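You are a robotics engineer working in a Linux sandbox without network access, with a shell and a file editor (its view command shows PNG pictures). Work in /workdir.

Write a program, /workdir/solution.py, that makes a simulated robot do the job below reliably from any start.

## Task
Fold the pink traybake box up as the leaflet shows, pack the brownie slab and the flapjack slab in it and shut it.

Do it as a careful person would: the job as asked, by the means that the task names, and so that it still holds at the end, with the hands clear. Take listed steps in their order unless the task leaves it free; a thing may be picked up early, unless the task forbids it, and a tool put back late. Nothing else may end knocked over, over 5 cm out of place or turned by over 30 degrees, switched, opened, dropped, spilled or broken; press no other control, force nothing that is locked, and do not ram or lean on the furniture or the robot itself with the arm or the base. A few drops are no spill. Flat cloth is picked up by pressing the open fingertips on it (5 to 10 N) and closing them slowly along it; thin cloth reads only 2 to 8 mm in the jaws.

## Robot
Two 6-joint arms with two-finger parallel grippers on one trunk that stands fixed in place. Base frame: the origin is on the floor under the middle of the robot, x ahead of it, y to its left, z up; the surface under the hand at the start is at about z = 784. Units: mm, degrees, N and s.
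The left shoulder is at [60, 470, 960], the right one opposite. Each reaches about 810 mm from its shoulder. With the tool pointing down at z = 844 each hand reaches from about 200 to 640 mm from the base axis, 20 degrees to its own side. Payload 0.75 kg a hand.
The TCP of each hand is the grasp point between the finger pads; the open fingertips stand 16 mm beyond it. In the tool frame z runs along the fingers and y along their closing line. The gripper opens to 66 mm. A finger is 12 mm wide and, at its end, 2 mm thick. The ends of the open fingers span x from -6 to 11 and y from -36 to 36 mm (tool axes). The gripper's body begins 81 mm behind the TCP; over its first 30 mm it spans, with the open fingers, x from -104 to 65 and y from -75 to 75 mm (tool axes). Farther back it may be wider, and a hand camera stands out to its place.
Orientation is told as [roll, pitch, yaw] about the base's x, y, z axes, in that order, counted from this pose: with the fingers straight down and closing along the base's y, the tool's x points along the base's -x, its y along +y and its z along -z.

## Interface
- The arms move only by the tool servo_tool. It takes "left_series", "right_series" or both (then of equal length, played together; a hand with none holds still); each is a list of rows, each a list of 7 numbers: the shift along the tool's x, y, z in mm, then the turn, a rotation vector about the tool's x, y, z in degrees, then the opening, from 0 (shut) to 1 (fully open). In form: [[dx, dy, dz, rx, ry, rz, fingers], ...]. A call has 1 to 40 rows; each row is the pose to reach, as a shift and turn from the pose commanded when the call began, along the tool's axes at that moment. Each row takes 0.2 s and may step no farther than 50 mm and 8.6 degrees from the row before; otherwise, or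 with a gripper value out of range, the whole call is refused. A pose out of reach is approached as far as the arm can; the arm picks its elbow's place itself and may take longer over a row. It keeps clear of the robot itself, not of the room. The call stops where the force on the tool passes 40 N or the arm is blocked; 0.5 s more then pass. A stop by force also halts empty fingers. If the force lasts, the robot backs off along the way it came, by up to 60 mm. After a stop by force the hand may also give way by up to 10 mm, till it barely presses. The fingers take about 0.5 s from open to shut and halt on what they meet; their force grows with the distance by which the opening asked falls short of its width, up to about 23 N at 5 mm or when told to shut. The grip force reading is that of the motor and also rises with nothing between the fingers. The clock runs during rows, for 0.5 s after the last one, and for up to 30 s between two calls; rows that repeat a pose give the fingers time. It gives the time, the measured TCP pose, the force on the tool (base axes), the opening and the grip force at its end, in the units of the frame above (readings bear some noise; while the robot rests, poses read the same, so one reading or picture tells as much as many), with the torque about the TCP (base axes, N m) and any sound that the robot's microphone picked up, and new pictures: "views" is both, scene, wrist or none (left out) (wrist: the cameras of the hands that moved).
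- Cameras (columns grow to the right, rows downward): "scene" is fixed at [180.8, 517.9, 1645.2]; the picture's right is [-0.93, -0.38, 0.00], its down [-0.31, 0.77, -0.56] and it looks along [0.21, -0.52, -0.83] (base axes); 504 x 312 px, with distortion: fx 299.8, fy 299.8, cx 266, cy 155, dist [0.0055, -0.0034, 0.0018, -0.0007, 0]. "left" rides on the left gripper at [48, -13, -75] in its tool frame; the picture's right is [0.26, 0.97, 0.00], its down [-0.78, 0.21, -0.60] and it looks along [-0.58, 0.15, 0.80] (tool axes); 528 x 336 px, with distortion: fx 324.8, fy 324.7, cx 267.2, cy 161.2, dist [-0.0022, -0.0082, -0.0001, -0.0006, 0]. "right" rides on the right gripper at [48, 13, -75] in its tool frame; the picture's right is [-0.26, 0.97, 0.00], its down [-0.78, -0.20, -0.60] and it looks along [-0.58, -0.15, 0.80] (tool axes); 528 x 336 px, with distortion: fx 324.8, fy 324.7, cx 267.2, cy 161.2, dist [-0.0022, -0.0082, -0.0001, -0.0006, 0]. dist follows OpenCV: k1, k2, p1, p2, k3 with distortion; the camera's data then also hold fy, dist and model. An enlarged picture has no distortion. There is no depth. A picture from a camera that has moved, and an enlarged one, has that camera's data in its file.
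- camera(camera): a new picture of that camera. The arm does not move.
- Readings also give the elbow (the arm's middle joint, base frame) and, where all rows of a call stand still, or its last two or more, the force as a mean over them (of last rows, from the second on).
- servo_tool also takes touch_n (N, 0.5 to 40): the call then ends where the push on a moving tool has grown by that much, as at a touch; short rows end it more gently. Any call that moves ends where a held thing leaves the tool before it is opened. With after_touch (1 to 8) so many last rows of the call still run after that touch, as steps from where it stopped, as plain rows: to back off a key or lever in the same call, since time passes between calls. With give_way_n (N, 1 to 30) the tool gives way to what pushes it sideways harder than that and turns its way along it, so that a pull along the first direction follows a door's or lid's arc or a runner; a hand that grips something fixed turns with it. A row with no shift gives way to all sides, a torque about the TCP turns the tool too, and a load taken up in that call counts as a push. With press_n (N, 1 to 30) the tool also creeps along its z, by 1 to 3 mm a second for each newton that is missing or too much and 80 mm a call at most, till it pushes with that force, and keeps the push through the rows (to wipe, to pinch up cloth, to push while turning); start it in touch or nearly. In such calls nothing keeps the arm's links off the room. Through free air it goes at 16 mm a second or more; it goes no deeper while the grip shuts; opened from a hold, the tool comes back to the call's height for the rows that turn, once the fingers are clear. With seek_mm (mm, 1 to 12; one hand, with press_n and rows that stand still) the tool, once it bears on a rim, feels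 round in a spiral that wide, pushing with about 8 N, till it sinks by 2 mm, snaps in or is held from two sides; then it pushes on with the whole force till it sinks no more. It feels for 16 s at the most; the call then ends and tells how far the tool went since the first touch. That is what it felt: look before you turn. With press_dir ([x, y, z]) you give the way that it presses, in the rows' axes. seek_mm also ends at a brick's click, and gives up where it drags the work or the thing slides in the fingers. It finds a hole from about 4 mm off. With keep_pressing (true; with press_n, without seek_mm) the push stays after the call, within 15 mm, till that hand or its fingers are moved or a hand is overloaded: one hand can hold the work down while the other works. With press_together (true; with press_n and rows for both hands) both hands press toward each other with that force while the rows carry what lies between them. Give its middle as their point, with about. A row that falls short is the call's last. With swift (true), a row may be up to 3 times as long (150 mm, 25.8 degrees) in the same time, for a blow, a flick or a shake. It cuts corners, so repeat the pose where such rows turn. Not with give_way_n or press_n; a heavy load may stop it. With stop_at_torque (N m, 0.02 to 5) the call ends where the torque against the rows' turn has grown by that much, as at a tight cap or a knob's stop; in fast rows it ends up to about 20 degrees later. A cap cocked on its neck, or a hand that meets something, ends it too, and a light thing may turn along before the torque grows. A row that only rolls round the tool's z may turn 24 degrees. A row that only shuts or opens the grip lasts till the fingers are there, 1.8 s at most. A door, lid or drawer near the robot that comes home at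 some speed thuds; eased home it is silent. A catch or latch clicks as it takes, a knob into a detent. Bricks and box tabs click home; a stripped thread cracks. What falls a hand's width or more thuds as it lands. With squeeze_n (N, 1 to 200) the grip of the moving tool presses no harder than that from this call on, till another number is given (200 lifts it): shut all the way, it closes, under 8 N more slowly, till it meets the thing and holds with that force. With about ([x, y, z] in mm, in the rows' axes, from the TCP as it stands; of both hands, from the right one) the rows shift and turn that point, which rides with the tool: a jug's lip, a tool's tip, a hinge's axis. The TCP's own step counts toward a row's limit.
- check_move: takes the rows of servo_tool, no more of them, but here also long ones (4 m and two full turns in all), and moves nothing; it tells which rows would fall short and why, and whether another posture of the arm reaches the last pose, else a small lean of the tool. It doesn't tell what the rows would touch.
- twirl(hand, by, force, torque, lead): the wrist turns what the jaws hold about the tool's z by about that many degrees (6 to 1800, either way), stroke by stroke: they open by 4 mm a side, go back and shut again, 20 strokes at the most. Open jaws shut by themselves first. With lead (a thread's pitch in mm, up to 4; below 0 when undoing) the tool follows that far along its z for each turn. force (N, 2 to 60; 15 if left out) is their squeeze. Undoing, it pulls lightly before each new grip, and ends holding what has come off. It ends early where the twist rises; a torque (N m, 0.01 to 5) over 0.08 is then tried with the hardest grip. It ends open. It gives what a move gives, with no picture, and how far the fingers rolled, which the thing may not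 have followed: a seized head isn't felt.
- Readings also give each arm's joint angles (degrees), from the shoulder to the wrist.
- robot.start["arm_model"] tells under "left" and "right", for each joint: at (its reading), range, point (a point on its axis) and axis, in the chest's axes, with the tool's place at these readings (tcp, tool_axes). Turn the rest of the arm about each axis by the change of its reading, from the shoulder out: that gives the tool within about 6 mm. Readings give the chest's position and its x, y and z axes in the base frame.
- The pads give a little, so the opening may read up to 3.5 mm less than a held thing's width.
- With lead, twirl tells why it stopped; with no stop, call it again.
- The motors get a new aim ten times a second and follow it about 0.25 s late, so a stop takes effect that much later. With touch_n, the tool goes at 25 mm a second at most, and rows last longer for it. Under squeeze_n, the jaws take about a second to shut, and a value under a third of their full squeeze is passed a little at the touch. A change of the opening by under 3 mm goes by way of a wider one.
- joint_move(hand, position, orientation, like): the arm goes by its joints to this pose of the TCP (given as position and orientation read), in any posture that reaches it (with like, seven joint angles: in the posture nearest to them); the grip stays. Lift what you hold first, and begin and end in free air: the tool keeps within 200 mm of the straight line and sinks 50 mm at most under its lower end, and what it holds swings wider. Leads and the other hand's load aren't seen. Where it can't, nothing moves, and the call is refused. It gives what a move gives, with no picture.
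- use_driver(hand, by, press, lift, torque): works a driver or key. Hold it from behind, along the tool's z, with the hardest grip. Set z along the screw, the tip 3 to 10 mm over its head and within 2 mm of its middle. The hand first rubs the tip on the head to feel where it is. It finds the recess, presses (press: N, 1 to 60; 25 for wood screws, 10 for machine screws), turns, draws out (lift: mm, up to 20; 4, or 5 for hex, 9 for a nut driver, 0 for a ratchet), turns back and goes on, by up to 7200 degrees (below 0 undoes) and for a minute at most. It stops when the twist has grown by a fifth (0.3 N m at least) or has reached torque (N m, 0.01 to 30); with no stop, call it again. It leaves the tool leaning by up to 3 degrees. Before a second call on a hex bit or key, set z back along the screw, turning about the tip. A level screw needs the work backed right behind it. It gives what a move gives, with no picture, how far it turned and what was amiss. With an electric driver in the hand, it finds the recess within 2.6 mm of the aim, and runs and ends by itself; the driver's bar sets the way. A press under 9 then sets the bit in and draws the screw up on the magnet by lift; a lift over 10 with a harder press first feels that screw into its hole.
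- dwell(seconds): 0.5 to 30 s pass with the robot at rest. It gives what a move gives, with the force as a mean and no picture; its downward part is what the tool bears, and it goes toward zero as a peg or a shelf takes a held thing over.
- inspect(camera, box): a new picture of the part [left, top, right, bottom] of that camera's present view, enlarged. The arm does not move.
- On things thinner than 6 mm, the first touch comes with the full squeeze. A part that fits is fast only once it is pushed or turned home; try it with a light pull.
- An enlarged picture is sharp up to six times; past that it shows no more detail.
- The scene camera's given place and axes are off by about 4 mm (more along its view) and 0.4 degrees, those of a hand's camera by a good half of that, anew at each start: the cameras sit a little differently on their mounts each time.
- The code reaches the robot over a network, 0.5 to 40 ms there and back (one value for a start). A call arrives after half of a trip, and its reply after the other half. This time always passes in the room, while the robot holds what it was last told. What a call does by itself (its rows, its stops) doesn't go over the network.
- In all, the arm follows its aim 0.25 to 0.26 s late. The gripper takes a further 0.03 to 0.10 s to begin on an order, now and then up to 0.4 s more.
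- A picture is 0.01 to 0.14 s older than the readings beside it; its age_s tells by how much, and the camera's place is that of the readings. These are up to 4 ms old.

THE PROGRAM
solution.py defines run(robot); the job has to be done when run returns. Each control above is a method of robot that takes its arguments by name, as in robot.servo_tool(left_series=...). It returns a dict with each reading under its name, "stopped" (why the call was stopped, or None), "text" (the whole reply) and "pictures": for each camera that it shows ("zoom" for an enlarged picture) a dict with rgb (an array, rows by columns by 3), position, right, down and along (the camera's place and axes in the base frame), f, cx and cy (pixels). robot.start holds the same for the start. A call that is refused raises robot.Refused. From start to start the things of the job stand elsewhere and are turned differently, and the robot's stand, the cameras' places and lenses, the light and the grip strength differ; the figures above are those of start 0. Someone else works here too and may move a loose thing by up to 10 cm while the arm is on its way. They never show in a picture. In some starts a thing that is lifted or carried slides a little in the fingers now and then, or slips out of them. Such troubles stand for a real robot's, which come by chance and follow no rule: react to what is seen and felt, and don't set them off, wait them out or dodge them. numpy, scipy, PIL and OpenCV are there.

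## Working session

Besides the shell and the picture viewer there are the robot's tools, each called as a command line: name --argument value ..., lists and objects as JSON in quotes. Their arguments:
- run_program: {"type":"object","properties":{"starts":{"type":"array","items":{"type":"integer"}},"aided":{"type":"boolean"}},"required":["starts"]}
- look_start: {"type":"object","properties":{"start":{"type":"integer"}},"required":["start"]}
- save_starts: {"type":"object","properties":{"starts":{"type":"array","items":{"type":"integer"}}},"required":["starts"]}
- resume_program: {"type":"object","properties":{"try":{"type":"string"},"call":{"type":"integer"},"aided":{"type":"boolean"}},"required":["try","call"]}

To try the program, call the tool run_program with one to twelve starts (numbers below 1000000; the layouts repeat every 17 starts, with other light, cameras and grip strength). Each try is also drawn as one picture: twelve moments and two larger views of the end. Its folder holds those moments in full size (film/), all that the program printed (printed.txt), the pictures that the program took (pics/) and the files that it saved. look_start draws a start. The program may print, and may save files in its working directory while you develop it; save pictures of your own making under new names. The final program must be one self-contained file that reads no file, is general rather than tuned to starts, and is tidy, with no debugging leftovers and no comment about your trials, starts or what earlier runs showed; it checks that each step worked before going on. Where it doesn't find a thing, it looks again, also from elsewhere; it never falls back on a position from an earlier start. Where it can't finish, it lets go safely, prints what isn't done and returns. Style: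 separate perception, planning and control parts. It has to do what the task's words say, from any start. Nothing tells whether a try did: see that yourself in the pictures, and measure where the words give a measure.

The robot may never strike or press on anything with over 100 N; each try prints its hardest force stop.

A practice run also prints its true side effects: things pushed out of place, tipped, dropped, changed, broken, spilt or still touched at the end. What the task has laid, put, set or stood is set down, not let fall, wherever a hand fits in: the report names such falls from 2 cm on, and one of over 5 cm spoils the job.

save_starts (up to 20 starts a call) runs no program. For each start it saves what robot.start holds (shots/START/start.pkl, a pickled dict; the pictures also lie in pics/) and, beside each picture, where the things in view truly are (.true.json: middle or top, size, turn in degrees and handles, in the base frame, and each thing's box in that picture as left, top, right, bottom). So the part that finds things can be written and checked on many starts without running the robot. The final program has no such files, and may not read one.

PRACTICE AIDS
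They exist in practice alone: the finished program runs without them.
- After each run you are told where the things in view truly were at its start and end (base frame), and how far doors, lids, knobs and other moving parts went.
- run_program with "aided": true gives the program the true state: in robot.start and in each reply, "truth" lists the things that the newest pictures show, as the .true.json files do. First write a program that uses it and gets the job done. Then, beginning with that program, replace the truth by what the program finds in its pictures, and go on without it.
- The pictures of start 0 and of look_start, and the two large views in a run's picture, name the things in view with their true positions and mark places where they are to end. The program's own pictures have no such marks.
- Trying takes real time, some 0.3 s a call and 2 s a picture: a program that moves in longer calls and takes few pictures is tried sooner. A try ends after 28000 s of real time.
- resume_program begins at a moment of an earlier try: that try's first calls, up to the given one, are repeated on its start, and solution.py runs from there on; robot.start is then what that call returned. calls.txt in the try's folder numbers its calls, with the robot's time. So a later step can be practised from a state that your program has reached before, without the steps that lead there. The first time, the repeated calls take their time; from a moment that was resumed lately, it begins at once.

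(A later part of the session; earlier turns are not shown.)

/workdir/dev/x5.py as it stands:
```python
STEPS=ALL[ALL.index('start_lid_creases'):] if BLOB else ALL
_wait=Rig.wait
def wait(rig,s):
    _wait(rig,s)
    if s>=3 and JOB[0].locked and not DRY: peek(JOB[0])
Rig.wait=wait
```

run_program --starts '[85,86,87,88,89,90,96,98]' --aided true

```text
start 85: the program ran to its end; ended at 1154 s after 593 calls; force stops 0; side effects: none; picture: runs/075_start85/film.png
truly, at the start (base frame, mm): pink traybake box middle [486.0, 55.0, 785.0], turned 19.0 degrees; brownie slab middle [382.0, -227.0, 793.0], turned 172.0 degrees; pink traybake box inside top [486.0, 57.0, 787.0], turned 19.0 degrees; flapjack slab middle [531.0, -239.0, 793.0], turned -131.0 degrees; bundled apron middle [468.0, 702.0, 844.0], turned -82.0 degrees; bundled apron middle [470.0, 715.0, 806.0], turned -90.0 degrees; pink traybake box left front ear middle [416.0, -78.0, 785.0], turned to -0.0 degrees (shut 90.0, open 0.0); pink traybake box inner wall middle [543.0, -107.0, 785.0], turned to -0.0 degrees (shut 90.0, open 0.0); pink traybake box wall top middle [532.0, -76.0, 785.0], turned to -0.0 degrees (shut 90.0, open 0.0); pink traybake box front wall middle [522.0, -45.0, 785.0], turned to -0.0 degrees (shut 90.0, open 0.0); pink traybake box left side middle [381.0, 18.0, 785.0], turned to -0.0 degrees (shut 90.0, open 0.0); pink traybake box left back ear middle [348.0, 115.0, 785.0], turned to 0.0 degrees (shut 90.0, open 0.0); pink traybake box right front ear middle [625.0, -5.0, 785.0], turned to -0.0 degrees (shut 90.0, open 0.0)
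truly, at the end (base frame, mm): pink traybake box middle [412.0, -35.0, 785.0], turned 0.0 degrees; bundled apron middle [468.0, 702.0, 844.0], turned -82.0 degrees; bundled apron middle [470.0, 715.0, 806.0], turned -90.0 degrees; pink traybake box wall top middle [413.0, -108.0, 844.0], turned to 90.4 degrees (shut 90.0, open 0.0); pink traybake box front wall middle [413.0, -112.0, 815.0], turned to 89.5 degrees (shut 90.0, open 0.0); pink traybake box inner wall middle [413.0, -104.0, 815.0], turned to 88.9 degrees (shut 90.0, open 0.0); pink traybake box lid flap middle [412.0, -100.0, 815.0], turned to 86.0 degrees (shut 90.0, open 0.0); pink traybake box left back ear middle [359.0, 38.0, 815.0], turned to 89.5 degrees (shut 90.0, open 0.0); pink traybake box lid middle [412.0, -28.0, 842.0], turned to 93.8 degrees (shut 90.0, open 0.0); pink traybake box back wall middle [411.0, 43.0, 815.0], turned to 88.0 degrees (shut 90.0, open 0.0); pink traybake box left side middle [330.0, -35.0, 815.0], turned to 89.6 degrees (shut 90.0, open 0.0); pink traybake box left lid wing middle [336.0, -31.0, 819.0], turned to 92.9 degrees (shut 90.0, open 0.0)
truly, parts that move: pink traybake box left front ear turns from 90 (shut) to 0 (open) degrees: -0 at the start, -34.3 to 147.5 on the way, 89.6 at the end; pink traybake box inner wall turns from 90 (shut) to 0 (open) degrees: -0 at the start, -0 to 109.6 on the way, 88.9 at the end; pink traybake box wall top turns from 90 (shut) to 0 (open) degrees: -0 at the start, -0 to 96.8 on the way, 90.4 at the end; pink traybake box front wall turns from 90 (shut) to 0 (open) degrees: -0 at the start, -0.9 to 90.4 on the way, 89.5 at the end; pink traybake box left side turns from 90 (shut) to 0 (open) degrees: -0 at the start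, -0 to 148.4 on the way, 89.6 at the end; pink traybake box left back ear turns from 90 (shut) to 0 (open) degrees: 0 at the start, -34.2 to 146.3 on the way, 89.5 at the end; pink traybake box right front ear turns from 90 (shut) to 0 (open) degrees: -0 at the start, -27.9 to 149.4 on the way, 89.6 at the end; pink traybake box lid turns from 90 (shut) to 0 (open) degrees: 0 at the start, -0.1 to 93.8 on the way, 93.8 at the end

start 86: the program ran to its end; ended at 1171 s after 599 calls; force stops 0; side effects: none; picture: runs/075_start86/film.png
truly, at the start (base frame, mm): pink traybake box middle [423.0, 185.0, 785.0], turned -28.0 degrees; brownie slab middle [377.0, -137.0, 793.0], turned -18.0 degrees; pink traybake box inside top [424.0, 187.0, 787.0], turned -28.0 degrees; flapjack slab middle [548.0, -92.0, 793.0], turned 26.0 degrees; pink traybake box left side middle [325.0, 237.0, 785.0], turned to -0.0 degrees (shut 90.0, open 0.0); pink traybake box front wall middle [374.0, 91.0, 785.0], turned to -0.0 degrees (shut 90.0, open 0.0); pink traybake box inner wall middle [343.0, 33.0, 785.0], turned to -0.0 degrees (shut 90.0, open 0.0); pink traybake box left front ear middle [277.0, 146.0, 785.0], turned to -0.0 degrees (shut 90.0, open 0.0); pink traybake box wall top middle [358.0, 62.0, 785.0], turned to -0.0 degrees (shut 90.0, open 0.0); pink traybake box back wall middle [472.0, 279.0, 785.0], turned to -0.0 degrees (shut 90.0, open 0.0); pink traybake box left back ear middle [373.0, 328.0, 785.0], turned to 0.0 degrees (shut 90.0, open 0.0); pink traybake box right side middle [522.0, 133.0, 785.0], turned to -0.0 degrees (shut 90.0, open 0.0); pink traybake box right front ear middle [474.0, 43.0, 785.0], turned to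 -0.0 degrees (shut 90.0, open 0.0); pink traybake box right back ear middle [569.0, 224.0, 785.0], turned to 0.0 degrees (shut 90.0, open 0.0); pink traybake box lid middle [519.0, 369.0, 785.0], turned to 0.0 degrees (shut 90.0, open 0.0); pink traybake box left lid wing middle [433.0, 418.0, 785.0], turned to 0.0 degrees (shut 90.0, open 0.0)
truly, at the end (base frame, mm): pink traybake box middle [400.0, -37.0, 785.0], turned 0.0 degrees; pink traybake box wall top middle [399.0, -110.0, 844.0], turned to 90.4 degrees (shut 90.0, open 0.0); pink traybake box front wall middle [399.0, -114.0, 815.0], turned to 89.5 degrees (shut 90.0, open 0.0); pink traybake box inner wall middle [399.0, -107.0, 815.0], turned to 88.9 degrees (shut 90.0, open 0.0); pink traybake box lid flap middle [399.0, -102.0, 813.0], turned to 85.4 degrees (shut 90.0, open 0.0); pink traybake box lid middle [400.0, -30.0, 841.0], turned to 94.4 degrees (shut 90.0, open 0.0); pink traybake box left back ear middle [347.0, 37.0, 815.0], turned to 89.5 degrees (shut 90.0, open 0.0); pink traybake box back wall middle [400.0, 41.0, 815.0], turned to 88.0 degrees (shut 90.0, open 0.0); pink traybake box left side middle [318.0, -37.0, 815.0], turned to 89.7 degrees (shut 90.0, open 0.0); pink traybake box left lid wing middle [324.0, -32.0, 818.0], turned to 94.3 degrees (shut 90.0, open 0.0)
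truly, parts that move: pink traybake box left side turns from 90 (shut) to 0 (open) degrees: -0 at the start, -0 to 149.1 on the way, 89.7 at the end; pink traybake box front wall turns from 90 (shut) to 0 (open) degrees: -0 at the start, -0.2 to 90.4 on the way, 89.5 at the end; pink traybake box inner wall turns from 90 (shut) to 0 (open) degrees: -0 at the start, -0 to 110.3 on the way, 88.9 at the end; pink traybake box left front ear turns from 90 (shut) to 0 (open) degrees: -0 at the start, -37.3 to 146.7 on the way, 89.6 at the end; pink traybake box wall top turns from 90 (shut) to 0 (open) degrees: -0 at the start, -0 to 97.3 on the way, 90.4 at the end; pink traybake box back wall turns from 90 (shut) to 0 (open) degrees: -0 at the start, -0.4 to 90.4 on the way, 88 at the end; pink traybake box left back ear turns from 90 (shut) to 0 (open) degrees: 0 at the start, -37.2 to 146.1 on the way, 89.5 at the end; pink traybake box right side turns from 90 (shut) to 0 (open) degrees: -0 at the start, -0 to 147.8 on the way, 89.7 at the end

start 87: the program ran to its end; ended at 1160 s after 592 calls; force stops 0; side effects: none; picture: runs/075_start87/film.png
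truly, at the start (base frame, mm): pink traybake box middle [366.0, 107.0, 785.0], turned 7.0 degrees; brownie slab middle [354.0, -156.0, 793.0], turned 9.0 degrees; pink traybake box inside top [366.0, 109.0, 787.0], turned 7.0 degrees; flapjack slab middle [516.0, -170.0, 793.0], turned -22.0 degrees; pink traybake box left side middle [256.0, 93.0, 785.0], turned to -0.0 degrees (shut 90.0, open 0.0); pink traybake box front wall middle [380.0, 2.0, 785.0], turned to -0.0 degrees (shut 90.0, open 0.0); pink traybake box back wall middle [353.0, 213.0, 785.0], turned to -0.0 degrees (shut 90.0, open 0.0); pink traybake box left front ear middle [269.0, -9.0, 785.0], turned to -0.0 degrees (shut 90.0, open 0.0); pink traybake box left back ear middle [243.0, 195.0, 785.0], turned to 0.0 degrees (shut 90.0, open 0.0); pink traybake box right side middle [476.0, 121.0, 785.0], turned to -0.0 degrees (shut 90.0, open 0.0); pink traybake box wall top middle [384.0, -31.0, 785.0], turned to -0.0 degrees (shut 90.0, open 0.0); pink traybake box right front ear middle [489.0, 20.0, 785.0], turned to -0.0 degrees (shut 90.0, open 0.0); pink traybake box right back ear middle [463.0, 223.0, 785.0], turned to 0.0 degrees (shut 90.0, open 0.0); pink traybake box inner wall middle [388.0, -63.0, 785.0], turned to -0.0 degrees (shut 90.0, open 0.0); pink traybake box lid middle [340.0, 313.0, 785.0], turned to 0.0 degrees (shut 90.0, open 0.0); pink traybake box left lid wing middle [241.0, 304.0, 785.0], turned to 0.0 degrees (shut 90.0, open 0.0)
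truly, at the end (base frame, mm): pink traybake box middle [399.0, -40.0, 785.0], turned 0.0 degrees; pink traybake box wall top middle [399.0, -114.0, 844.0], turned to 91.0 degrees (shut 90.0, open 0.0); bundled apron middle [418.0, 752.0, 844.0], turned -82.0 degrees; pink traybake box front wall middle [399.0, -117.0, 815.0], turned to 89.5 degrees (shut 90.0, open 0.0); pink traybake box inner wall middle [399.0, -110.0, 815.0], turned to 88.3 degrees (shut 90.0, open 0.0); pink traybake box lid flap middle [399.0, -105.0, 813.0], turned to 85.3 degrees (shut 90.0, open 0.0); bundled apron middle [420.0, 765.0, 806.0], turned -90.0 degrees; pink traybake box lid middle [399.0, -33.0, 841.0], turned to 94.5 degrees (shut 90.0, open 0.0); pink traybake box back wall middle [399.0, 38.0, 815.0], turned to 88.0 degrees (shut 90.0, open 0.0); pink traybake box left side middle [317.0, -40.0, 815.0], turned to 89.7 degrees (shut 90.0, open 0.0); pink traybake box left lid wing middle [323.0, -35.0, 818.0], turned to 93.2 degrees (shut 90.0, open 0.0)
truly, parts that move: pink traybake box left side turns from 90 (shut) to 0 (open) degrees: -0 at the start, -0 to 146.9 on the way, 89.7 at the end; pink traybake box front wall turns from 90 (shut) to 0 (open) degrees: -0 at the start, -0.2 to 90.4 on the way, 89.5 at the end; pink traybake box back wall turns from 90 (shut) to 0 (open) degrees: -0 at the start, -0.2 to 90.4 on the way, 88 at the end; pink traybake box left front ear turns from 90 (shut) to 0 (open) degrees: -0 at the start, -27.9 to 142.3 on the way, 89.6 at the end; pink traybake box left back ear turns from 90 (shut) to 0 (open) degrees: 0 at the start, -27.9 to 144.9 on the way, 89.5 at the end; pink traybake box right side turns from 90 (shut) to 0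 (open) degrees: -0 at the start, -0 to 146.8 on the way, 89.7 at the end; pink traybake box wall top turns from 90 (shut) to 0 (open) degrees: -0 at the start, -0 to 96.7 on the way, 91 at the end; pink traybake box right front ear turns from 90 (shut) to 0 (open) degrees: -0 at the start, -27.9 to 149.3 on the way, 89.6 at the end

start 88: the program ran to its end; ended at 1251 s after 632 calls; force stops 0; side effects: none; picture: runs/075_start88/film.png
truly, at the start (base frame, mm): pink traybake box middle [488.0, 165.0, 785.0], turned 7.0 degrees; brownie slab middle [420.0, -198.0, 793.0], turned -69.0 degrees; pink traybake box inside top [488.0, 167.0, 787.0], turned 7.0 degrees; flapjack slab middle [669.0, -210.0, 793.0], turned -129.0 degrees; pink traybake box left side middle [378.0, 151.0, 785.0], turned to -0.0 degrees (shut 90.0, open 0.0); pink traybake box left front ear middle [391.0, 50.0, 785.0], turned to -0.0 degrees (shut 90.0, open 0.0); pink traybake box left back ear middle [365.0, 253.0, 785.0], turned to 0.0 degrees (shut 90.0, open 0.0); pink traybake box front wall middle [502.0, 60.0, 785.0], turned to -0.0 degrees (shut 90.0, open 0.0); pink traybake box wall top middle [506.0, 27.0, 785.0], turned to -0.0 degrees (shut 90.0, open 0.0); pink traybake box back wall middle [475.0, 271.0, 785.0], turned to -0.0 degrees (shut 90.0, open 0.0); pink traybake box inner wall middle [510.0, -5.0, 785.0], turned to 0.0 degrees (shut 90.0, open 0.0); pink traybake box left lid wing middle [364.0, 362.0, 785.0], turned to 0.0 degrees (shut 90.0, open 0.0); pink traybake box right side middle [599.0, 179.0, 785.0], turned to -0.0 degrees (shut 90.0, open 0.0); pink traybake box lid middle [463.0, 371.0, 785.0], turned to 0.0 degrees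 (shut 90.0, open 0.0); pink traybake box right front ear middle [611.0, 77.0, 785.0], turned to -0.0 degrees (shut 90.0, open 0.0); pink traybake box right back ear middle [586.0, 281.0, 785.0], turned to 0.0 degrees (shut 90.0, open 0.0)
truly, at the end (base frame, mm): pink traybake box middle [413.0, -36.0, 785.0], turned -4.0 degrees; pink traybake box left lid wing middle [338.0, -26.0, 818.0], turned to 94.6 degrees (shut 90.0, open 0.0); pink traybake box lid middle [414.0, -29.0, 841.0], turned to 94.6 degrees (shut 90.0, open 0.0); pink traybake box left side middle [332.0, -30.0, 815.0], turned to 89.7 degrees (shut 90.0, open 0.0); pink traybake box wall top middle [408.0, -110.0, 844.0], turned to 88.2 degrees (shut 90.0, open 0.0); pink traybake box left front ear middle [356.0, -106.0, 815.0], turned to 89.6 degrees (shut 90.0, open 0.0); pink traybake box left back ear middle [366.0, 41.0, 815.0], turned to 89.5 degrees (shut 90.0, open 0.0); pink traybake box inner wall middle [408.0, -106.0, 815.0], turned to 91.1 degrees (shut 90.0, open 0.0); pink traybake box lid flap middle [408.0, -101.0, 813.0], turned to 85.2 degrees (shut 90.0, open 0.0); pink traybake box front wall middle [408.0, -113.0, 815.0], turned to 89.5 degrees (shut 90.0, open 0.0); pink traybake box back wall middle [419.0, 41.0, 815.0], turned to 88.0 degrees (shut 90.0, open 0.0); pink traybake box right lid wing middle [488.0, -37.0, 818.0], turned to 95.5 degrees (shut 90.0, open 0.0); pink traybake box right side middle [494.0, -42.0, 815.0], turned to 89.7 degrees (shut 90.0, open 0.0)
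truly, parts that move: pink traybake box left side turns from 90 (shut) to 0 (open) degrees: -0 at the start, -0 to 148.6 on the way, 89.7 at the end; pink traybake box left front ear turns from 90 (shut) to 0 (open) degrees: -0 at the start, -34.9 to 146.3 on the way, 89.6 at the end; pink traybake box left back ear turns from 90 (shut) to 0 (open) degrees: 0 at the start, -34.8 to 146 on the way, 89.5 at the end; pink traybake box front wall turns from 90 (shut) to 0 (open) degrees: -0 at the start, -0.5 to 90.4 on the way, 89.5 at the end; pink traybake box wall top turns from 90 (shut) to 0 (open) degrees: -0 at the start, -0 to 96.4 on the way, 88.2 at the end; pink traybake box back wall turns from 90 (shut) to 0 (open) degrees: -0 at the start, -0.5 to 90.4 on the way, 88 at the end; pink traybake box inner wall turns from 90 (shut) to 0 (open) degrees: 0 at the start, 0 to 109.4 on the way, 91.1 at the end; pink traybake box left lid wing turns from 90 (shut) to 0 (open) degrees: 0 at the start, 0 to 158.8 on the way, 94.6 at the end

start 89: the program ran to its end; ended at 1131 s after 577 calls; force stops 0; side effects: none; picture: runs/075_start89/film.png
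truly, at the start (base frame, mm): pink traybake box middle [433.0, 104.0, 785.0], turned -10.0 degrees; brownie slab middle [402.0, -182.0, 793.0], turned -17.0 degrees; pink traybake box inside top [434.0, 106.0, 787.0], turned -10.0 degrees; flapjack slab middle [556.0, -166.0, 793.0], turned 112.0 degrees; pink traybake box left side middle [324.0, 124.0, 785.0], turned to -0.0 degrees (shut 90.0, open 0.0); pink traybake box left front ear middle [306.0, 23.0, 785.0], turned to -0.0 degrees (shut 90.0, open 0.0); pink traybake box left back ear middle [343.0, 225.0, 785.0], turned to 0.0 degrees (shut 90.0, open 0.0); pink traybake box front wall middle [414.0, 0.0, 785.0], turned to -0.0 degrees (shut 90.0, open 0.0); pink traybake box back wall middle [453.0, 209.0, 785.0], turned to -0.0 degrees (shut 90.0, open 0.0); pink traybake box wall top middle [408.0, -33.0, 785.0], turned to -0.0 degrees (shut 90.0, open 0.0); pink traybake box inner wall middle [402.0, -65.0, 785.0], turned to -0.0 degrees (shut 90.0, open 0.0); pink traybake box left lid wing middle [374.0, 329.0, 785.0], turned to 0.0 degrees (shut 90.0, open 0.0); pink traybake box lid middle [471.0, 308.0, 785.0], turned to 0.0 degrees (shut 90.0, open 0.0); pink traybake box right side middle [543.0, 84.0, 785.0], turned to -0.0 degrees (shut 90.0, open 0.0); pink traybake box right front ear middle [524.0, -17.0, 785.0], turned to -0.0 degrees (shut 90.0, open 0.0); pink traybake box right back ear middle [561.0, 185.0, 785.0], turned to 0.0 degrees (shut 90.0, open 0.0)
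truly, at the end (base frame, mm): pink traybake box wall top middle [401.0, -114.0, 844.0], turned to 90.0 degrees (shut 90.0, open 0.0); pink traybake box front wall middle [401.0, -117.0, 815.0], turned to 89.5 degrees (shut 90.0, open 0.0); pink traybake box inner wall middle [401.0, -110.0, 815.0], turned to 89.3 degrees (shut 90.0, open 0.0); pink traybake box lid flap middle [401.0, -106.0, 815.0], turned to 86.0 degrees (shut 90.0, open 0.0); pink traybake box lid middle [403.0, -33.0, 842.0], turned to 93.8 degrees (shut 90.0, open 0.0); pink traybake box left back ear middle [352.0, 34.0, 815.0], turned to 89.5 degrees (shut 90.0, open 0.0); pink traybake box back wall middle [405.0, 37.0, 815.0], turned to 88.0 degrees (shut 90.0, open 0.0); pink traybake box left side middle [321.0, -39.0, 815.0], turned to 89.6 degrees (shut 90.0, open 0.0); pink traybake box left lid wing middle [328.0, -34.0, 819.0], turned to 94.6 degrees (shut 90.0, open 0.0)
truly, parts that move: pink traybake box left side turns from 90 (shut) to 0 (open) degrees: -0 at the start, -0 to 147.7 on the way, 89.6 at the end; pink traybake box left front ear turns from 90 (shut) to 0 (open) degrees: -0 at the start, -31 to 145.5 on the way, 89.6 at the end; pink traybake box left back ear turns from 90 (shut) to 0 (open) degrees: 0 at the start, -31 to 146.1 on the way, 89.5 at the end; pink traybake box front wall turns from 90 (shut) to 0 (open) degrees: -0 at the start, -0.2 to 90.4 on the way, 89.5 at the end; pink traybake box back wall turns from 90 (shut) to 0 (open) degrees: -0 at the start, -0.4 to 90.4 on the way, 88 at the end; pink traybake box wall top turns from 90 (shut) to 0 (open) degrees: -0 at the start, -0 to 97.3 on the way, 90 at the end; pink traybake box inner wall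 turns from 90 (shut) to 0 (open) degrees: -0 at the start, -0 to 104.4 on the way, 89.3 at the end; pink traybake box left lid wing turns from 90 (shut) to 0 (open) degrees: 0 at the start, 0 to 159.3 on the way, 94.6 at the end

start 90: the program ran to its end; ended at 1197 s after 620 calls; force stops 0; side effects: none; picture: runs/075_start90/film.png
truly, at the start (base frame, mm): pink traybake box middle [383.0, 44.0, 785.0], turned -20.0 degrees; brownie slab middle [400.0, -236.0, 793.0], turned 171.0 degrees; pink traybake box inside top [384.0, 45.0, 787.0], turned -20.0 degrees; flapjack slab middle [558.0, -186.0, 793.0], turned -142.0 degrees; pink traybake box left side middle [279.0, 82.0, 785.0], turned to -0.0 degrees (shut 90.0, open 0.0); pink traybake box left front ear middle [244.0, -15.0, 785.0], turned to -0.0 degrees (shut 90.0, open 0.0); pink traybake box left back ear middle [314.0, 178.0, 785.0], turned to 0.0 degrees (shut 90.0, open 0.0); pink traybake box front wall middle [347.0, -56.0, 785.0], turned to -0.0 degrees (shut 90.0, open 0.0); pink traybake box wall top middle [336.0, -87.0, 785.0], turned to -0.0 degrees (shut 90.0, open 0.0); pink traybake box back wall middle [420.0, 144.0, 785.0], turned to -0.0 degrees (shut 90.0, open 0.0); pink traybake box inner wall middle [325.0, -118.0, 785.0], turned to 0.0 degrees (shut 90.0, open 0.0); pink traybake box right side middle [488.0, 6.0, 785.0], turned to -0.0 degrees (shut 90.0, open 0.0); pink traybake box left lid wing middle [362.0, 276.0, 785.0], turned to 0.0 degrees (shut 90.0, open 0.0); pink traybake box right front ear middle [453.0, -91.0, 785.0], turned to -0.0 degrees (shut 90.0, open 0.0); pink traybake box lid middle [454.0, 239.0, 785.0], turned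 to 0.0 degrees (shut 90.0, open 0.0); pink traybake box right back ear middle [523.0, 102.0, 785.0], turned to 0.0 degrees (shut 90.0, open 0.0)
truly, at the end (base frame, mm): pink traybake box middle [400.0, -33.0, 785.0], turned 1.0 degrees; bundled apron middle [418.0, 702.0, 844.0], turned -82.0 degrees; bundled apron middle [420.0, 715.0, 806.0], turned -90.0 degrees; pink traybake box wall top middle [401.0, -107.0, 844.0], turned to 90.8 degrees (shut 90.0, open 0.0); pink traybake box left front ear middle [349.0, -107.0, 815.0], turned to 89.6 degrees (shut 90.0, open 0.0); pink traybake box front wall middle [401.0, -110.0, 815.0], turned to 89.5 degrees (shut 90.0, open 0.0); pink traybake box inner wall middle [401.0, -103.0, 815.0], turned to 88.6 degrees (shut 90.0, open 0.0); pink traybake box lid flap middle [401.0, -98.0, 813.0], turned to 85.5 degrees (shut 90.0, open 0.0); pink traybake box lid middle [400.0, -26.0, 841.0], turned to 94.3 degrees (shut 90.0, open 0.0); pink traybake box back wall middle [399.0, 44.0, 815.0], turned to 88.0 degrees (shut 90.0, open 0.0); pink traybake box left side middle [318.0, -34.0, 815.0], turned to 89.7 degrees (shut 90.0, open 0.0); pink traybake box left lid wing middle [325.0, -29.0, 819.0], turned to 93.8 degrees (shut 90.0, open 0.0)
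truly, parts that move: pink traybake box left side turns from 90 (shut) to 0 (open) degrees: -0 at the start, -0 to 148.8 on the way, 89.7 at the end; pink traybake box left front ear turns from 90 (shut) to 0 (open) degrees: -0 at the start, -36.2 to 146.4 on the way, 89.6 at the end; pink traybake box left back ear turns from 90 (shut) to 0 (open) degrees: 0 at the start, -36.2 to 144.4 on the way, 89.5 at the end; pink traybake box front wall turns from 90 (shut) to 0 (open) degrees: -0 at the start, -0.2 to 90.4 on the way, 89.5 at the end; pink traybake box wall top turns from 90 (shut) to 0 (open) degrees: -0 at the start, -0 to 96.8 on the way, 90.8 at the end; pink traybake box back wall turns from 90 (shut) to 0 (open) degrees: -0 at the start, -1.3 to 90.4 on the way, 88 at the end; pink traybake box inner wall turns from 90 (shut) to 0 (open) degrees: 0 at the start, 0 to 103.5 on the way, 88.6 at the end; pink traybake box right side turns from 90 (shut) to 0 (open) degrees: -0 at the start, -0 to 147.2 on the way, 89.7 at the end

start 96: the program ran to its end; ended at 1189 s after 608 calls; force stops 0; side effects: none; picture: runs/075_start96/film.png
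truly, at the start (base frame, mm): pink traybake box middle [455.0, 19.0, 785.0], turned -4.0 degrees; brownie slab middle [311.0, -239.0, 793.0], turned 87.0 degrees; pink traybake box inside top [455.0, 21.0, 787.0], turned -4.0 degrees; flapjack slab middle [487.0, -265.0, 793.0], turned -16.0 degrees; pink traybake box left side middle [344.0, 28.0, 785.0], turned to -0.0 degrees (shut 90.0, open 0.0); pink traybake box left back ear middle [352.0, 130.0, 785.0], turned to 0.0 degrees (shut 90.0, open 0.0); pink traybake box inner wall middle [442.0, -152.0, 785.0], turned to 0.0 degrees (shut 90.0, open 0.0); pink traybake box left front ear middle [336.0, -75.0, 785.0], turned to -0.0 degrees (shut 90.0, open 0.0); pink traybake box wall top middle [444.0, -120.0, 785.0], turned to -0.0 degrees (shut 90.0, open 0.0); pink traybake box back wall middle [463.0, 125.0, 785.0], turned to -0.0 degrees (shut 90.0, open 0.0); pink traybake box left lid wing middle [372.0, 237.0, 785.0], turned to 0.0 degrees (shut 90.0, open 0.0); pink traybake box front wall middle [447.0, -87.0, 785.0], turned to -0.0 degrees (shut 90.0, open 0.0); pink traybake box right front ear middle [558.0, -92.0, 785.0], turned to -0.0 degrees (shut 90.0, open 0.0); pink traybake box lid middle [471.0, 226.0, 785.0], turned to 0.0 degrees (shut 90.0, open 0.0); pink traybake box right side middle [566.0, 10.0, 785.0], turned to -0.0 degrees (shut 90.0, open 0.0); pink traybake box right back ear middle [574.0, 113.0, 785.0], turned to 0.0 degrees (shut 90.0, open 0.0)
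truly, at the end (base frame, mm): pink traybake box middle [406.0, -40.0, 785.0], turned -1.0 degrees; bundled apron middle [368.0, 652.0, 844.0], turned -82.0 degrees; bundled apron middle [370.0, 665.0, 806.0], turned -90.0 degrees; pink traybake box wall top middle [405.0, -114.0, 844.0], turned to 90.3 degrees (shut 90.0, open 0.0); pink traybake box front wall middle [405.0, -117.0, 815.0], turned to 89.5 degrees (shut 90.0, open 0.0); pink traybake box inner wall middle [405.0, -110.0, 815.0], turned to 89.0 degrees (shut 90.0, open 0.0); pink traybake box lid flap middle [405.0, -105.0, 813.0], turned to 85.4 degrees (shut 90.0, open 0.0); pink traybake box lid middle [406.0, -33.0, 841.0], turned to 94.4 degrees (shut 90.0, open 0.0); pink traybake box left side middle [325.0, -39.0, 815.0], turned to 89.7 degrees (shut 90.0, open 0.0); pink traybake box left lid wing middle [331.0, -34.0, 818.0], turned to 94.3 degrees (shut 90.0, open 0.0); pink traybake box back wall middle [407.0, 38.0, 815.0], turned to 88.0 degrees (shut 90.0, open 0.0)
truly, parts that move: pink traybake box left side turns from 90 (shut) to 0 (open) degrees: -0 at the start, -0 to 147.1 on the way, 89.7 at the end; pink traybake box left back ear turns from 90 (shut) to 0 (open) degrees: 0 at the start, -28.4 to 147.3 on the way, 89.5 at the end; pink traybake box inner wall turns from 90 (shut) to 0 (open) degrees: 0 at the start, 0 to 109.8 on the way, 89 at the end; pink traybake box left front ear turns from 90 (shut) to 0 (open) degrees: -0 at the start, -28.5 to 146.1 on the way, 89.6 at the end; pink traybake box wall top turns from 90 (shut) to 0 (open) degrees: -0 at the start, -0 to 97.4 on the way, 90.3 at the end; pink traybake box back wall turns from 90 (shut) to 0 (open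) degrees: -0 at the start, -0.6 to 90.4 on the way, 88 at the end; pink traybake box left lid wing turns from 90 (shut) to 0 (open) degrees: 0 at the start, 0 to 159.2 on the way, 94.3 at the end; pink traybake box front wall turns from 90 (shut) to 0 (open) degrees: -0 at the start, -0.2 to 90.4 on the way, 89.5 at the end

start 98: the program ran to its end; ended at 1160 s after 586 calls; force stops 0; side effects: none; picture: runs/075_start98/film.png
truly, at the start (base frame, mm): pink traybake box middle [423.0, 193.0, 785.0], turned -2.0 degrees; brownie slab middle [308.0, -47.0, 793.0], turned 98.0 degrees; pink traybake box inside top [423.0, 195.0, 787.0], turned -2.0 degrees; flapjack slab middle [595.0, -38.0, 793.0], turned -132.0 degrees; pink traybake box left back ear middle [315.0, 299.0, 785.0], turned to 0.0 degrees (shut 90.0, open 0.0); pink traybake box back wall middle [426.0, 299.0, 785.0], turned to -0.0 degrees (shut 90.0, open 0.0); pink traybake box left side middle [312.0, 196.0, 785.0], turned to -0.0 degrees (shut 90.0, open 0.0); pink traybake box left lid wing middle [330.0, 407.0, 785.0], turned to 0.0 degrees (shut 90.0, open 0.0); pink traybake box lid middle [429.0, 400.0, 785.0], turned to 0.0 degrees (shut 90.0, open 0.0); pink traybake box right back ear middle [537.0, 292.0, 785.0], turned to 0.0 degrees (shut 90.0, open 0.0); pink traybake box left front ear middle [309.0, 94.0, 785.0], turned to -0.0 degrees (shut 90.0, open 0.0); pink traybake box right lid wing middle [529.0, 401.0, 785.0], turned to 0.0 degrees (shut 90.0, open 0.0); pink traybake box right side middle [534.0, 190.0, 785.0], turned to -0.0 degrees (shut 90.0, open 0.0); pink traybake box lid flap middle [432.0, 496.0, 785.0], turned to 0.0 degrees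 (shut 90.0, open 0.0); pink traybake box front wall middle [420.0, 87.0, 785.0], turned to -0.0 degrees (shut 90.0, open 0.0); pink traybake box wall top middle [419.0, 54.0, 785.0], turned to -0.0 degrees (shut 90.0, open 0.0)
truly, at the end (base frame, mm): pink traybake box middle [404.0, -39.0, 785.0], turned 1.0 degrees; pink traybake box wall top middle [404.0, -113.0, 844.0], turned to 91.7 degrees (shut 90.0, open 0.0); pink traybake box left front ear middle [352.0, -113.0, 815.0], turned to 89.6 degrees (shut 90.0, open 0.0); pink traybake box front wall middle [404.0, -116.0, 815.0], turned to 89.5 degrees (shut 90.0, open 0.0); pink traybake box inner wall middle [404.0, -109.0, 815.0], turned to 87.6 degrees (shut 90.0, open 0.0); pink traybake box lid flap middle [404.0, -104.0, 813.0], turned to 85.5 degrees (shut 90.0, open 0.0); pink traybake box right front ear middle [457.0, -112.0, 815.0], turned to 89.6 degrees (shut 90.0, open 0.0); pink traybake box lid middle [404.0, -32.0, 841.0], turned to 94.3 degrees (shut 90.0, open 0.0); pink traybake box left side middle [322.0, -40.0, 815.0], turned to 89.7 degrees (shut 90.0, open 0.0); pink traybake box left lid wing middle [328.0, -35.0, 819.0], turned to 93.7 degrees (shut 90.0, open 0.0); pink traybake box back wall middle [403.0, 38.0, 815.0], turned to 88.0 degrees (shut 90.0, open 0.0); pink traybake box left back ear middle [351.0, 34.0, 815.0], turned to 89.5 degrees (shut 90.0, open 0.0)
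truly, parts that move: pink traybake box left back ear turns from 90 (shut) to 0 (open) degrees: 0 at the start, -31.9 to 146.1 on the way, 89.5 at the end; pink traybake box back wall turns from 90 (shut) to 0 (open) degrees: -0 at the start, -0.3 to 90.4 on the way, 88 at the end; pink traybake box left side turns from 90 (shut) to 0 (open) degrees: -0 at the start, -0 to 147.9 on the way, 89.7 at the end; pink traybake box left lid wing turns from 90 (shut) to 0 (open) degrees: 0 at the start, 0 to 158.1 on the way, 93.7 at the end; pink traybake box lid turns from 90 (shut) to 0 (open) degrees: 0 at the start, -0.1 to 94.3 on the way, 94.3 at the end; pink traybake box right back ear turns from 90 (shut) to 0 (open) degrees: 0 at the start, -26.9 to 144.6 on the way, 89.5 at the end; pink traybake box left front ear turns from 90 (shut) to 0 (open) degrees: -0 at the start, -31.9 to 146.8 on the way, 89.6 at the end; pink traybake box right lid wing turns from 90 (shut) to 0 (open) degrees: 0 at the start, 0 to 156.8 on the way, 92.7 at the end
```

```bash
cd /workdir; for d in runs/075_*; do echo "#### $d"; grep -E "Trouble|EXC|LOST" $d/out.txt; sed -n '/== start_lid/,/== shut/p' $d/out.txt | grep -v -E "peek.*(NW|FW|FL)=[0-9]+$" | sed -E 's/^ +[0-9]+ //; s/ t[0-9]+$//' | tr '\n' '|'; echo; grep "peek.*BW=" $d/out.txt | head -1; done
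```

```text
#### runs/075_start85
== start_lid_creases 351|pinch NW=13|pinch FFE=90|pinch FW=13|pinch WT=98?|pinch FL=13|== raise_back 396|grip_wal WT=95|square_b FBE=85|peek (401 69 1.5) BW=90 L=27 FL=18 NBE=90 FBE=90|raise_ba BW=43 L=12 FL=16 NBE=87 FBE=86|== pack 416|pack_sla b none|sight_sl b (-35 -295 80.7) ERR[-0.5  3.1  0.   0.2] tilt 0|sight_sl b (-33 -0 0.6)|pack_sla f none|pack_sla f (115 -312 -43.8) ERR[-4.   1.6  0.  -1.8] tilt 0|sight_sl f (119 -310 -41.9) ERR[-0.3  3.4  0.   0.1] tilt 0|sight_sl f (119 -310 -41.9) ERR[-0.3  3.4  0.   0.1] tilt 0|sight_sl f (26 2 0.6)|== fold_lid_panels 476|drag (403 -33 0.2)|lay_lid_ BW=-0 L=0|check_cr NW=93|check_cr FW=96|check_cr FL=63|== raise_lid 532|grip_wal L=3|square_b FBE=86|lift_lid BW=7? L=6 FL=55|peek (404 -36 0.7) BW=90 L=23|raise_ba BW=42?(-6~1) L=8(+8~1) FL=55|== shut 562|
  413 peek (401 69 1.5) BW=90 L=27 FL=18 NBE=90 FBE=90
#### runs/075_start86
== start_lid_creases 363|pinch NW=14|pinch FW=13|pinch FL=13|== raise_back 406|square_b FBE=86|peek (399 72 0.7) BW=90 L=27 FL=18 NBE=90 FBE=90|raise_ba BW=43 L=12 FL=15 NBE=87 FBE=87|== pack 426|pack_sla b none|pack_sla b (-22 -202 71.3) ERR[ 0.   8.   0.  -0.1] tilt 0|sight_sl b (-22 -208 71.3) ERR[-0.3  2.9  0.  -0.1] tilt 0|sight_sl b (-29 2 -0.6)|pack_sla f (147 -155 -64.1) ERR[-3.7  9.2  0.   0.2] tilt 0|sight_sl f (25 2 0.0)|== fold_lid_panels 481|drag (404 -34 0.3)|lay_lid_ BW=-0 L=0|check_cr NW=95|check_cr FW=96|check_cr FL=63|== raise_lid 538|grip_wal L=3|square_b FBE=86|lift_lid BW=7? L=6(+3~1) FL=54|peek (402 -36 0.5) BW=90 L=22|raise_ba BW=42? L=8 FL=54|== shut 568|
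  423 peek (399 72 0.7) BW=90 L=27 FL=18 NBE=90 FBE=90
#### runs/075_start87
== start_lid_creases 354|pinch NW=14|pinch FW=12|pinch FL=13|== raise_back 398|square_b FBE=86|peek (397 73 2.7) BW=90 L=27 FL=18 NBE=90 FBE=90|raise_ba BW=42 L=12 FL=15 NBE=86(+3~1) FBE=87|== pack 418|pack_sla b none|sight_sl b (-54 -222 95.3) ERR[-1.2  3.3  0.  -0.9] tilt 0|sight_sl b (-54 -222 94.7) ERR[-1.2  3.3  0.  -1.5] tilt 0|sight_sl b (-29 2 -0.0)|sight_sl f (107 -246 -114.8) ERR[-1.4  2.5  0.  -0. ] tilt 0|sight_sl f (26 2 -0.0)|== fold_lid_panels 474|drag (402 -33 0.3)|lay_lid_ BW=-0 L=0|check_cr NW=94|check_cr ERR[-0.2  2.9  0. ] FW=93|check_cr FL=62|== raise_lid 530|grip_wal L=3|square_b FBE=86|lift_lid BW=7 L=6 FL=54|peek (401 -38 -0.1) BW=90 L=22 NBE=90 FBE=90|raise_ba BW=42 L=8 FL=54 NBE=86 FBE=87|== shut 560|
  415 peek (397 73 2.7) BW=90 L=27 FL=18 NBE=90 FBE=90
#### runs/075_start88
EXC Failure("couldn't shut the lid") [('shut', 2025), ('ensure', 1463)]
== start_lid_creases 346|pinch NW=14|pinch FW=14(-5~3)|pinch FL=13|== raise_back 391|square_b FBE=86|peek (400 73 2.6) BW=90 L=28 FL=19 NBE=90 FBE=90|raise_ba BW=43 L=12 FL=16 NBE=87 FBE=87|== pack 411|pack_sla b (7 -270 18.1) ERR[ 1.7  2.9  0.  -0.4] tilt 0|sight_sl b (-28 2 -0.0)|pack_sla f (251 -291 -41.3) ERR[-2.8  4.7  0.   0.3] tilt 0|sight_sl f (28 -0 -0.6)|== fold_lid_panels 460|drag (403 -32 0.5)|lay_lid_ BW=-0 L=0|check_cr NW=95|check_cr FW=96|check_cr FL=63|== raise_lid 517|grip_wal L=3|square_b FBE=87|lift_lid BW=7?(+3~2) L=6(-4~3) FL=54|peek (402 -36 0.4) BW=90 L=23|raise_ba BW=42? L=8(+3~1) FL=54|== shut 547|
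  408 peek (400 73 2.6) BW=90 L=28 FL=19 NBE=90 FBE=90
#### runs/075_start89
== start_lid_creases 343|pinch NW=14|pinch FW=14(-4~2)|pinch FL=14|== raise_back 388|square_b FBE=85|peek (397 75 0.3) BW=90 L=27 FL=19 NBE=90 FBE=90|raise_ba BW=43 L=12 FL=16 NBE=86 FBE=86|== pack 408|pack_sla b none|pack_sla b (2 -249 73.5) ERR[0.3 4.8 0.  0.2] tilt 0|sight_sl b (3 -251 72.9) ERR[ 0.9  2.6  0.  -0.4] tilt 0|sight_sl b (-26 1 -0.6)|pack_sla f (153 -235 22.0) ERR[-1.6  3.2  0.  -0.1] tilt 0|sight_sl f (26 1 -0.0)|== fold_lid_panels 460|drag (401 -32 0.2)|lay_lid_ BW=-0 L=0|check_cr NW=95|check_cr FW=96|check_cr FL=64|== raise_lid 516|grip_wal L=3|square_b FBE=86|lift_lid BW=7? L=6(+3~2) FL=55|peek (400 -35 0.2) BW=90 L=23 NBE=90|raise_ba BW=42? L=8(+3~1) FL=55 NBE=86|== shut 546|
  405 peek (397 75 0.3) BW=90 L=27 FL=19 NBE=90 FBE=90
#### runs/075_start90
Trouble while carrying the flapjack: stopped in row 10 (right hand): the held thing left the tool; the commanded pose is now the measured one
Trouble while trying to pack the flapjack: the flapjack isn't in the jaws
== start_lid_creases 355|pinch NW=14|pinch FR=93? WT=98?|pinch FW=14|pinch FR=93? WT=98?|pinch FL=13|== raise_back 400|grip_wal FR=90 WT=94|square_b FBE=85|peek (391 73 -1.9) BW=90 L=27 FL=18 NBE=90 FBE=90|raise_ba BW=43 L=12 FL=15 NBE=86(+3~1) FBE=86|== pack 420|pack_sla b none|sight_sl b (16 -313 81.6) ERR[-0.5  3.   0.  -0.5] tilt 0|sight_sl b (-26 2 -0.0)|pack_sla f (171 -261 -51.5) ERR[-1.5  2.6  0.  -0.6] tilt 0|  STOP 465 pack_slab/set_down/carry ['stopped in row 10 (right hand): the held thing left the tool; the commanded pose is now the measured one']|Trouble while carrying the flapjack: stopped in row 10 (right hand): the held thing left the tool; the commanded pose is now the measured one|Trouble while trying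 to pack the flapjack: the flapjack isn't in the jaws|pack FBE=86|pack_sla f (134 -198 -38.4) ERR[-1.9  2.9  0.   0.5] tilt 0|sight_sl f (135 -198 -38.4) ERR[-0.5  2.5  0.   0.5] tilt 0|sight_sl f (135 -198 -38.4) ERR[-0.5  2.5  0.   0.5] tilt 0|sight_sl f (29 1 1.9)|set_down (397 73 0.9)|== fold_lid_panels 502|drag (403 -31 0.6)|lay_lid_ BW=-0 L=0|check_cr NW=94|check_cr FW=96|check_cr FL=62|== raise_lid 559|square_b FBE=86|lift_lid BW=7? L=6 FL=54|peek (400 -38 0.2) BW=90 L=22|raise_ba BW=42? L=8 FL=54|== shut 589|
  417 peek (391 73 -1.9) BW=90 L=27 FL=18 NBE=90 FBE=90
#### runs/075_start96
Trouble while carrying the brownie: stopped in row 9 (right hand): the held thing left the tool; the commanded pose is now the measured one
Trouble while trying to pack the brownie: the brownie isn't in the jaws
== start_lid_creases 345|pinch NW=14|pinch FW=14|pinch WT=98?|pinch FL=13|== raise_back 389|grip_wal WT=94|square_b FBE=86|peek (400 75 0.4) BW=90 L=27 FL=19 NBE=90 FBE=90|raise_ba BW=43 L=12 FL=16 FBE=86|== pack 409|pack_sla b none|pack_sla b (-96 -313 -2.9) ERR[-2.   2.8  0.   0.1] tilt 0|sight_sl b (-94 -312 -2.8) ERR[-0.2  4.   0.   0.2] tilt 0|sight_sl b (-93 -312 -2.8) ERR[0.4 3.9 0.  0.2] tilt 0|  STOP 430 pack_slab/set_down/carry ['stopped in row 9 (right hand): the held thing left the tool; the commanded pose is now the measured one']|Trouble while carrying the brownie: stopped in row 9 (right hand): the held thing left the tool; the commanded pose is now the measured one|Trouble while trying to pack the brownie: the brownie isn't in the jaws|pack FBE=86|pack_sla b (-81 -243 -2.9) ERR[-1.3  2.7  0.   0.1] tilt 0|sight_sl b (-79 -243 -2.9) ERR[-0.1  3.2  0.   0.1] tilt 0|sight_sl b (-78 -242 -3.5) ERR[ 1.2  3.7  0.  -0.5] tilt 0|sight_sl b (-26 2 -0.0)|sight_sl f (80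 -341 73.4) ERR[-1.6  2.8  0.  -0.6] tilt 0|sight_sl f (80 -341 73.4) ERR[-1.1  2.6  0.  -0.6] tilt 0|sight_sl f (29 0 0.0)|== fold_lid_panels 491|drag (402 -35 0.3)|lay_lid_ BW=-0 L=0|check_cr NW=95|check_cr FW=95|check_cr FL=63|== raise_lid 547|grip_wal L=3|square_b FBE=86|lift_lid BW=7? L=6 FL=54|peek (402 -41 -0.3) BW=90 L=22|raise_ba BW=42? L=8(-3~2) FL=54|== shut 577|
  406 peek (400 75 0.4) BW=90 L=27 FL=19 NBE=90 FBE=90
#### runs/075_start98
== start_lid_creases 346|pinch NW=13|pinch FFE=90|pinch FW=14|pinch FL=13|== raise_back 391|square_b FBE=85|peek (397 76 1.5) BW=90 L=27 FL=19 NBE=90 FBE=90|raise_ba BW=43 L=12 FL=16 NBE=87(-3~2) FBE=86|== pack 411|pack_sla b none|pack_sla b none|sight_sl b (-28 4 0.6)|pack_sla f (187 -111 -44.0) ERR[-2.9  4.5  0.  -0.8] tilt 0|sight_sl f (29 3 1.2)|set_down (399 76 2.3)|== fold_lid_panels 469|drag (401 -32 0.8)|lay_lid_ BW=-0 L=0|check_cr NW=94|check_cr FW=93|check_cr FL=63|== raise_lid 525|grip_wal L=4|square_b FBE=86|lift_lid BW=7? FL=54|peek (399 -36 1.5) BW=90 L=22 NBE=90|raise_ba BW=42? L=8 FL=54 NBE=87|== shut 555|
  408 peek (397 76 1.5) BW=90 L=27 FL=19 NBE=90 FBE=90
```

```bash
cd /workdir; sed -n '/== shut/,$p' runs/075_start88/out.txt | cut -c1-220 | head -80
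```

```text
== shut 547 t1069
  560 lower_li BW=90 L=60 FL=54 NBE=90(-4~1) FBE=90(-3~4)
  567 peek (402 -37 0.2) BW=88 L=94 FL=86
  575 peek (402 -37 0.2) 
  577 press_li L=94(-10~0) FL=86(-12~0)
  587 lower_li FL=86(-12~10)
  594 peek (406 -36 -1.9) 
  602 peek (406 -36 -2.0) 
  604 press_li (405 -36 -2.1) L=95(-11~0) FL=85(-11~0)
  614 lower_li FL=86(-11~10)
  621 peek (410 -36 -4.1) 
  629 peek (411 -37 -4.1) 
  631 press_li (410 -37 -4.4) L=95(-11~0) FL=85(+5~10)
EXC Failure("couldn't shut the lid") [('shut', 2025), ('ensure', 1463)]
  632 peek (411 -37 -4.1) 
```

```bash
cd /workdir; python3 t/bk.py 75 shut | cut -c1-200; cat t/bk.py
```

```text
/075_start85
   575 lower_lid back 90.4/90.1 lid 59.4/60.1 flap 55.1/54.4
   592 press_lid back 88.0/88.5 lid 93.8/90.6 flap 86.0/90.0
/075_start86
   581 lower_lid back 90.4/90.6 lid 60.2/60.4 flap 54.3/53.6
   598 press_lid back 88.0/89.7 lid 94.4/90.1 flap 85.4/90.0
/075_start87
   574 lower_lid back 90.4/90.9 lid 60.0/59.6 flap 54.2/58.3
   591 press_lid back 88.0/89.5 lid 94.5/90.0 flap 85.3/90.0
/075_start88
   560 lower_lid back 90.4/89.9 lid 60.5/61.3 flap 54.5/54.4
   577 press_lid back 88.2/89.0 lid 94.1/83.9 flap 85.7/73.7
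   587 lower_lid back 88.2/87.8 lid 94.1/90.1 flap 85.8/73.7
   604 press_lid back 88.0/88.7 lid 94.6/83.8 flap 85.2/74.5
   614 lower_lid back 88.1/87.6 lid 94.3/90.4 flap 85.6/74.5
   631 press_lid back 88.0/88.7 lid 94.6/83.8 flap 85.2/90.0
/075_start89
   559 lower_lid back 90.4/90.6 lid 61.0/62.3 flap 55.2/54.3
   576 press_lid back 88.0/89.0 lid 93.8/90.9 flap 86.0/61.3
/075_start90
   602 lower_lid back 90.4/90.8 lid 60.1/59.5 flap 53.9/56.1
   619 press_lid back 88.0/89.6 lid 94.3/89.8 flap 85.5/90.0
/075_start96
   590 lower_lid back 90.4/90.6 lid 59.7/59.4 flap 54.4/57.6
   607 press_lid back 88.0/89.4 lid 94.4/90.0 flap 85.4/90.0
/075_start98
   568 lower_lid back 90.4/90.3 lid 59.1/59.6 flap 54.4/52.7
   585 press_lid back 88.0/89.8 lid 94.3/89.8 flap 85.5/90.0
import pickle,sys,glob
for d in sorted(glob.glob('/workdir/runs/%03d_start*'%int(sys.argv[1]))):
    L=pickle.load(open(d+'/log.pkl','rb')); print(d[-12:])
    for e in L:
        if 'look' in e and e['tag'] in sys.argv[2:]:
            k=e['look']; t=k['true'] and k['true'][2][1]; g=k['got'] and k['got'][2][1]
            print('  ',e['n'],e['at'].split('/')[-1],*['%s %.1f/%.1f'%(n[:4],t[n] if t else -99,g[n] if g else -99) for n in ('back wall','lid','flap')])
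```

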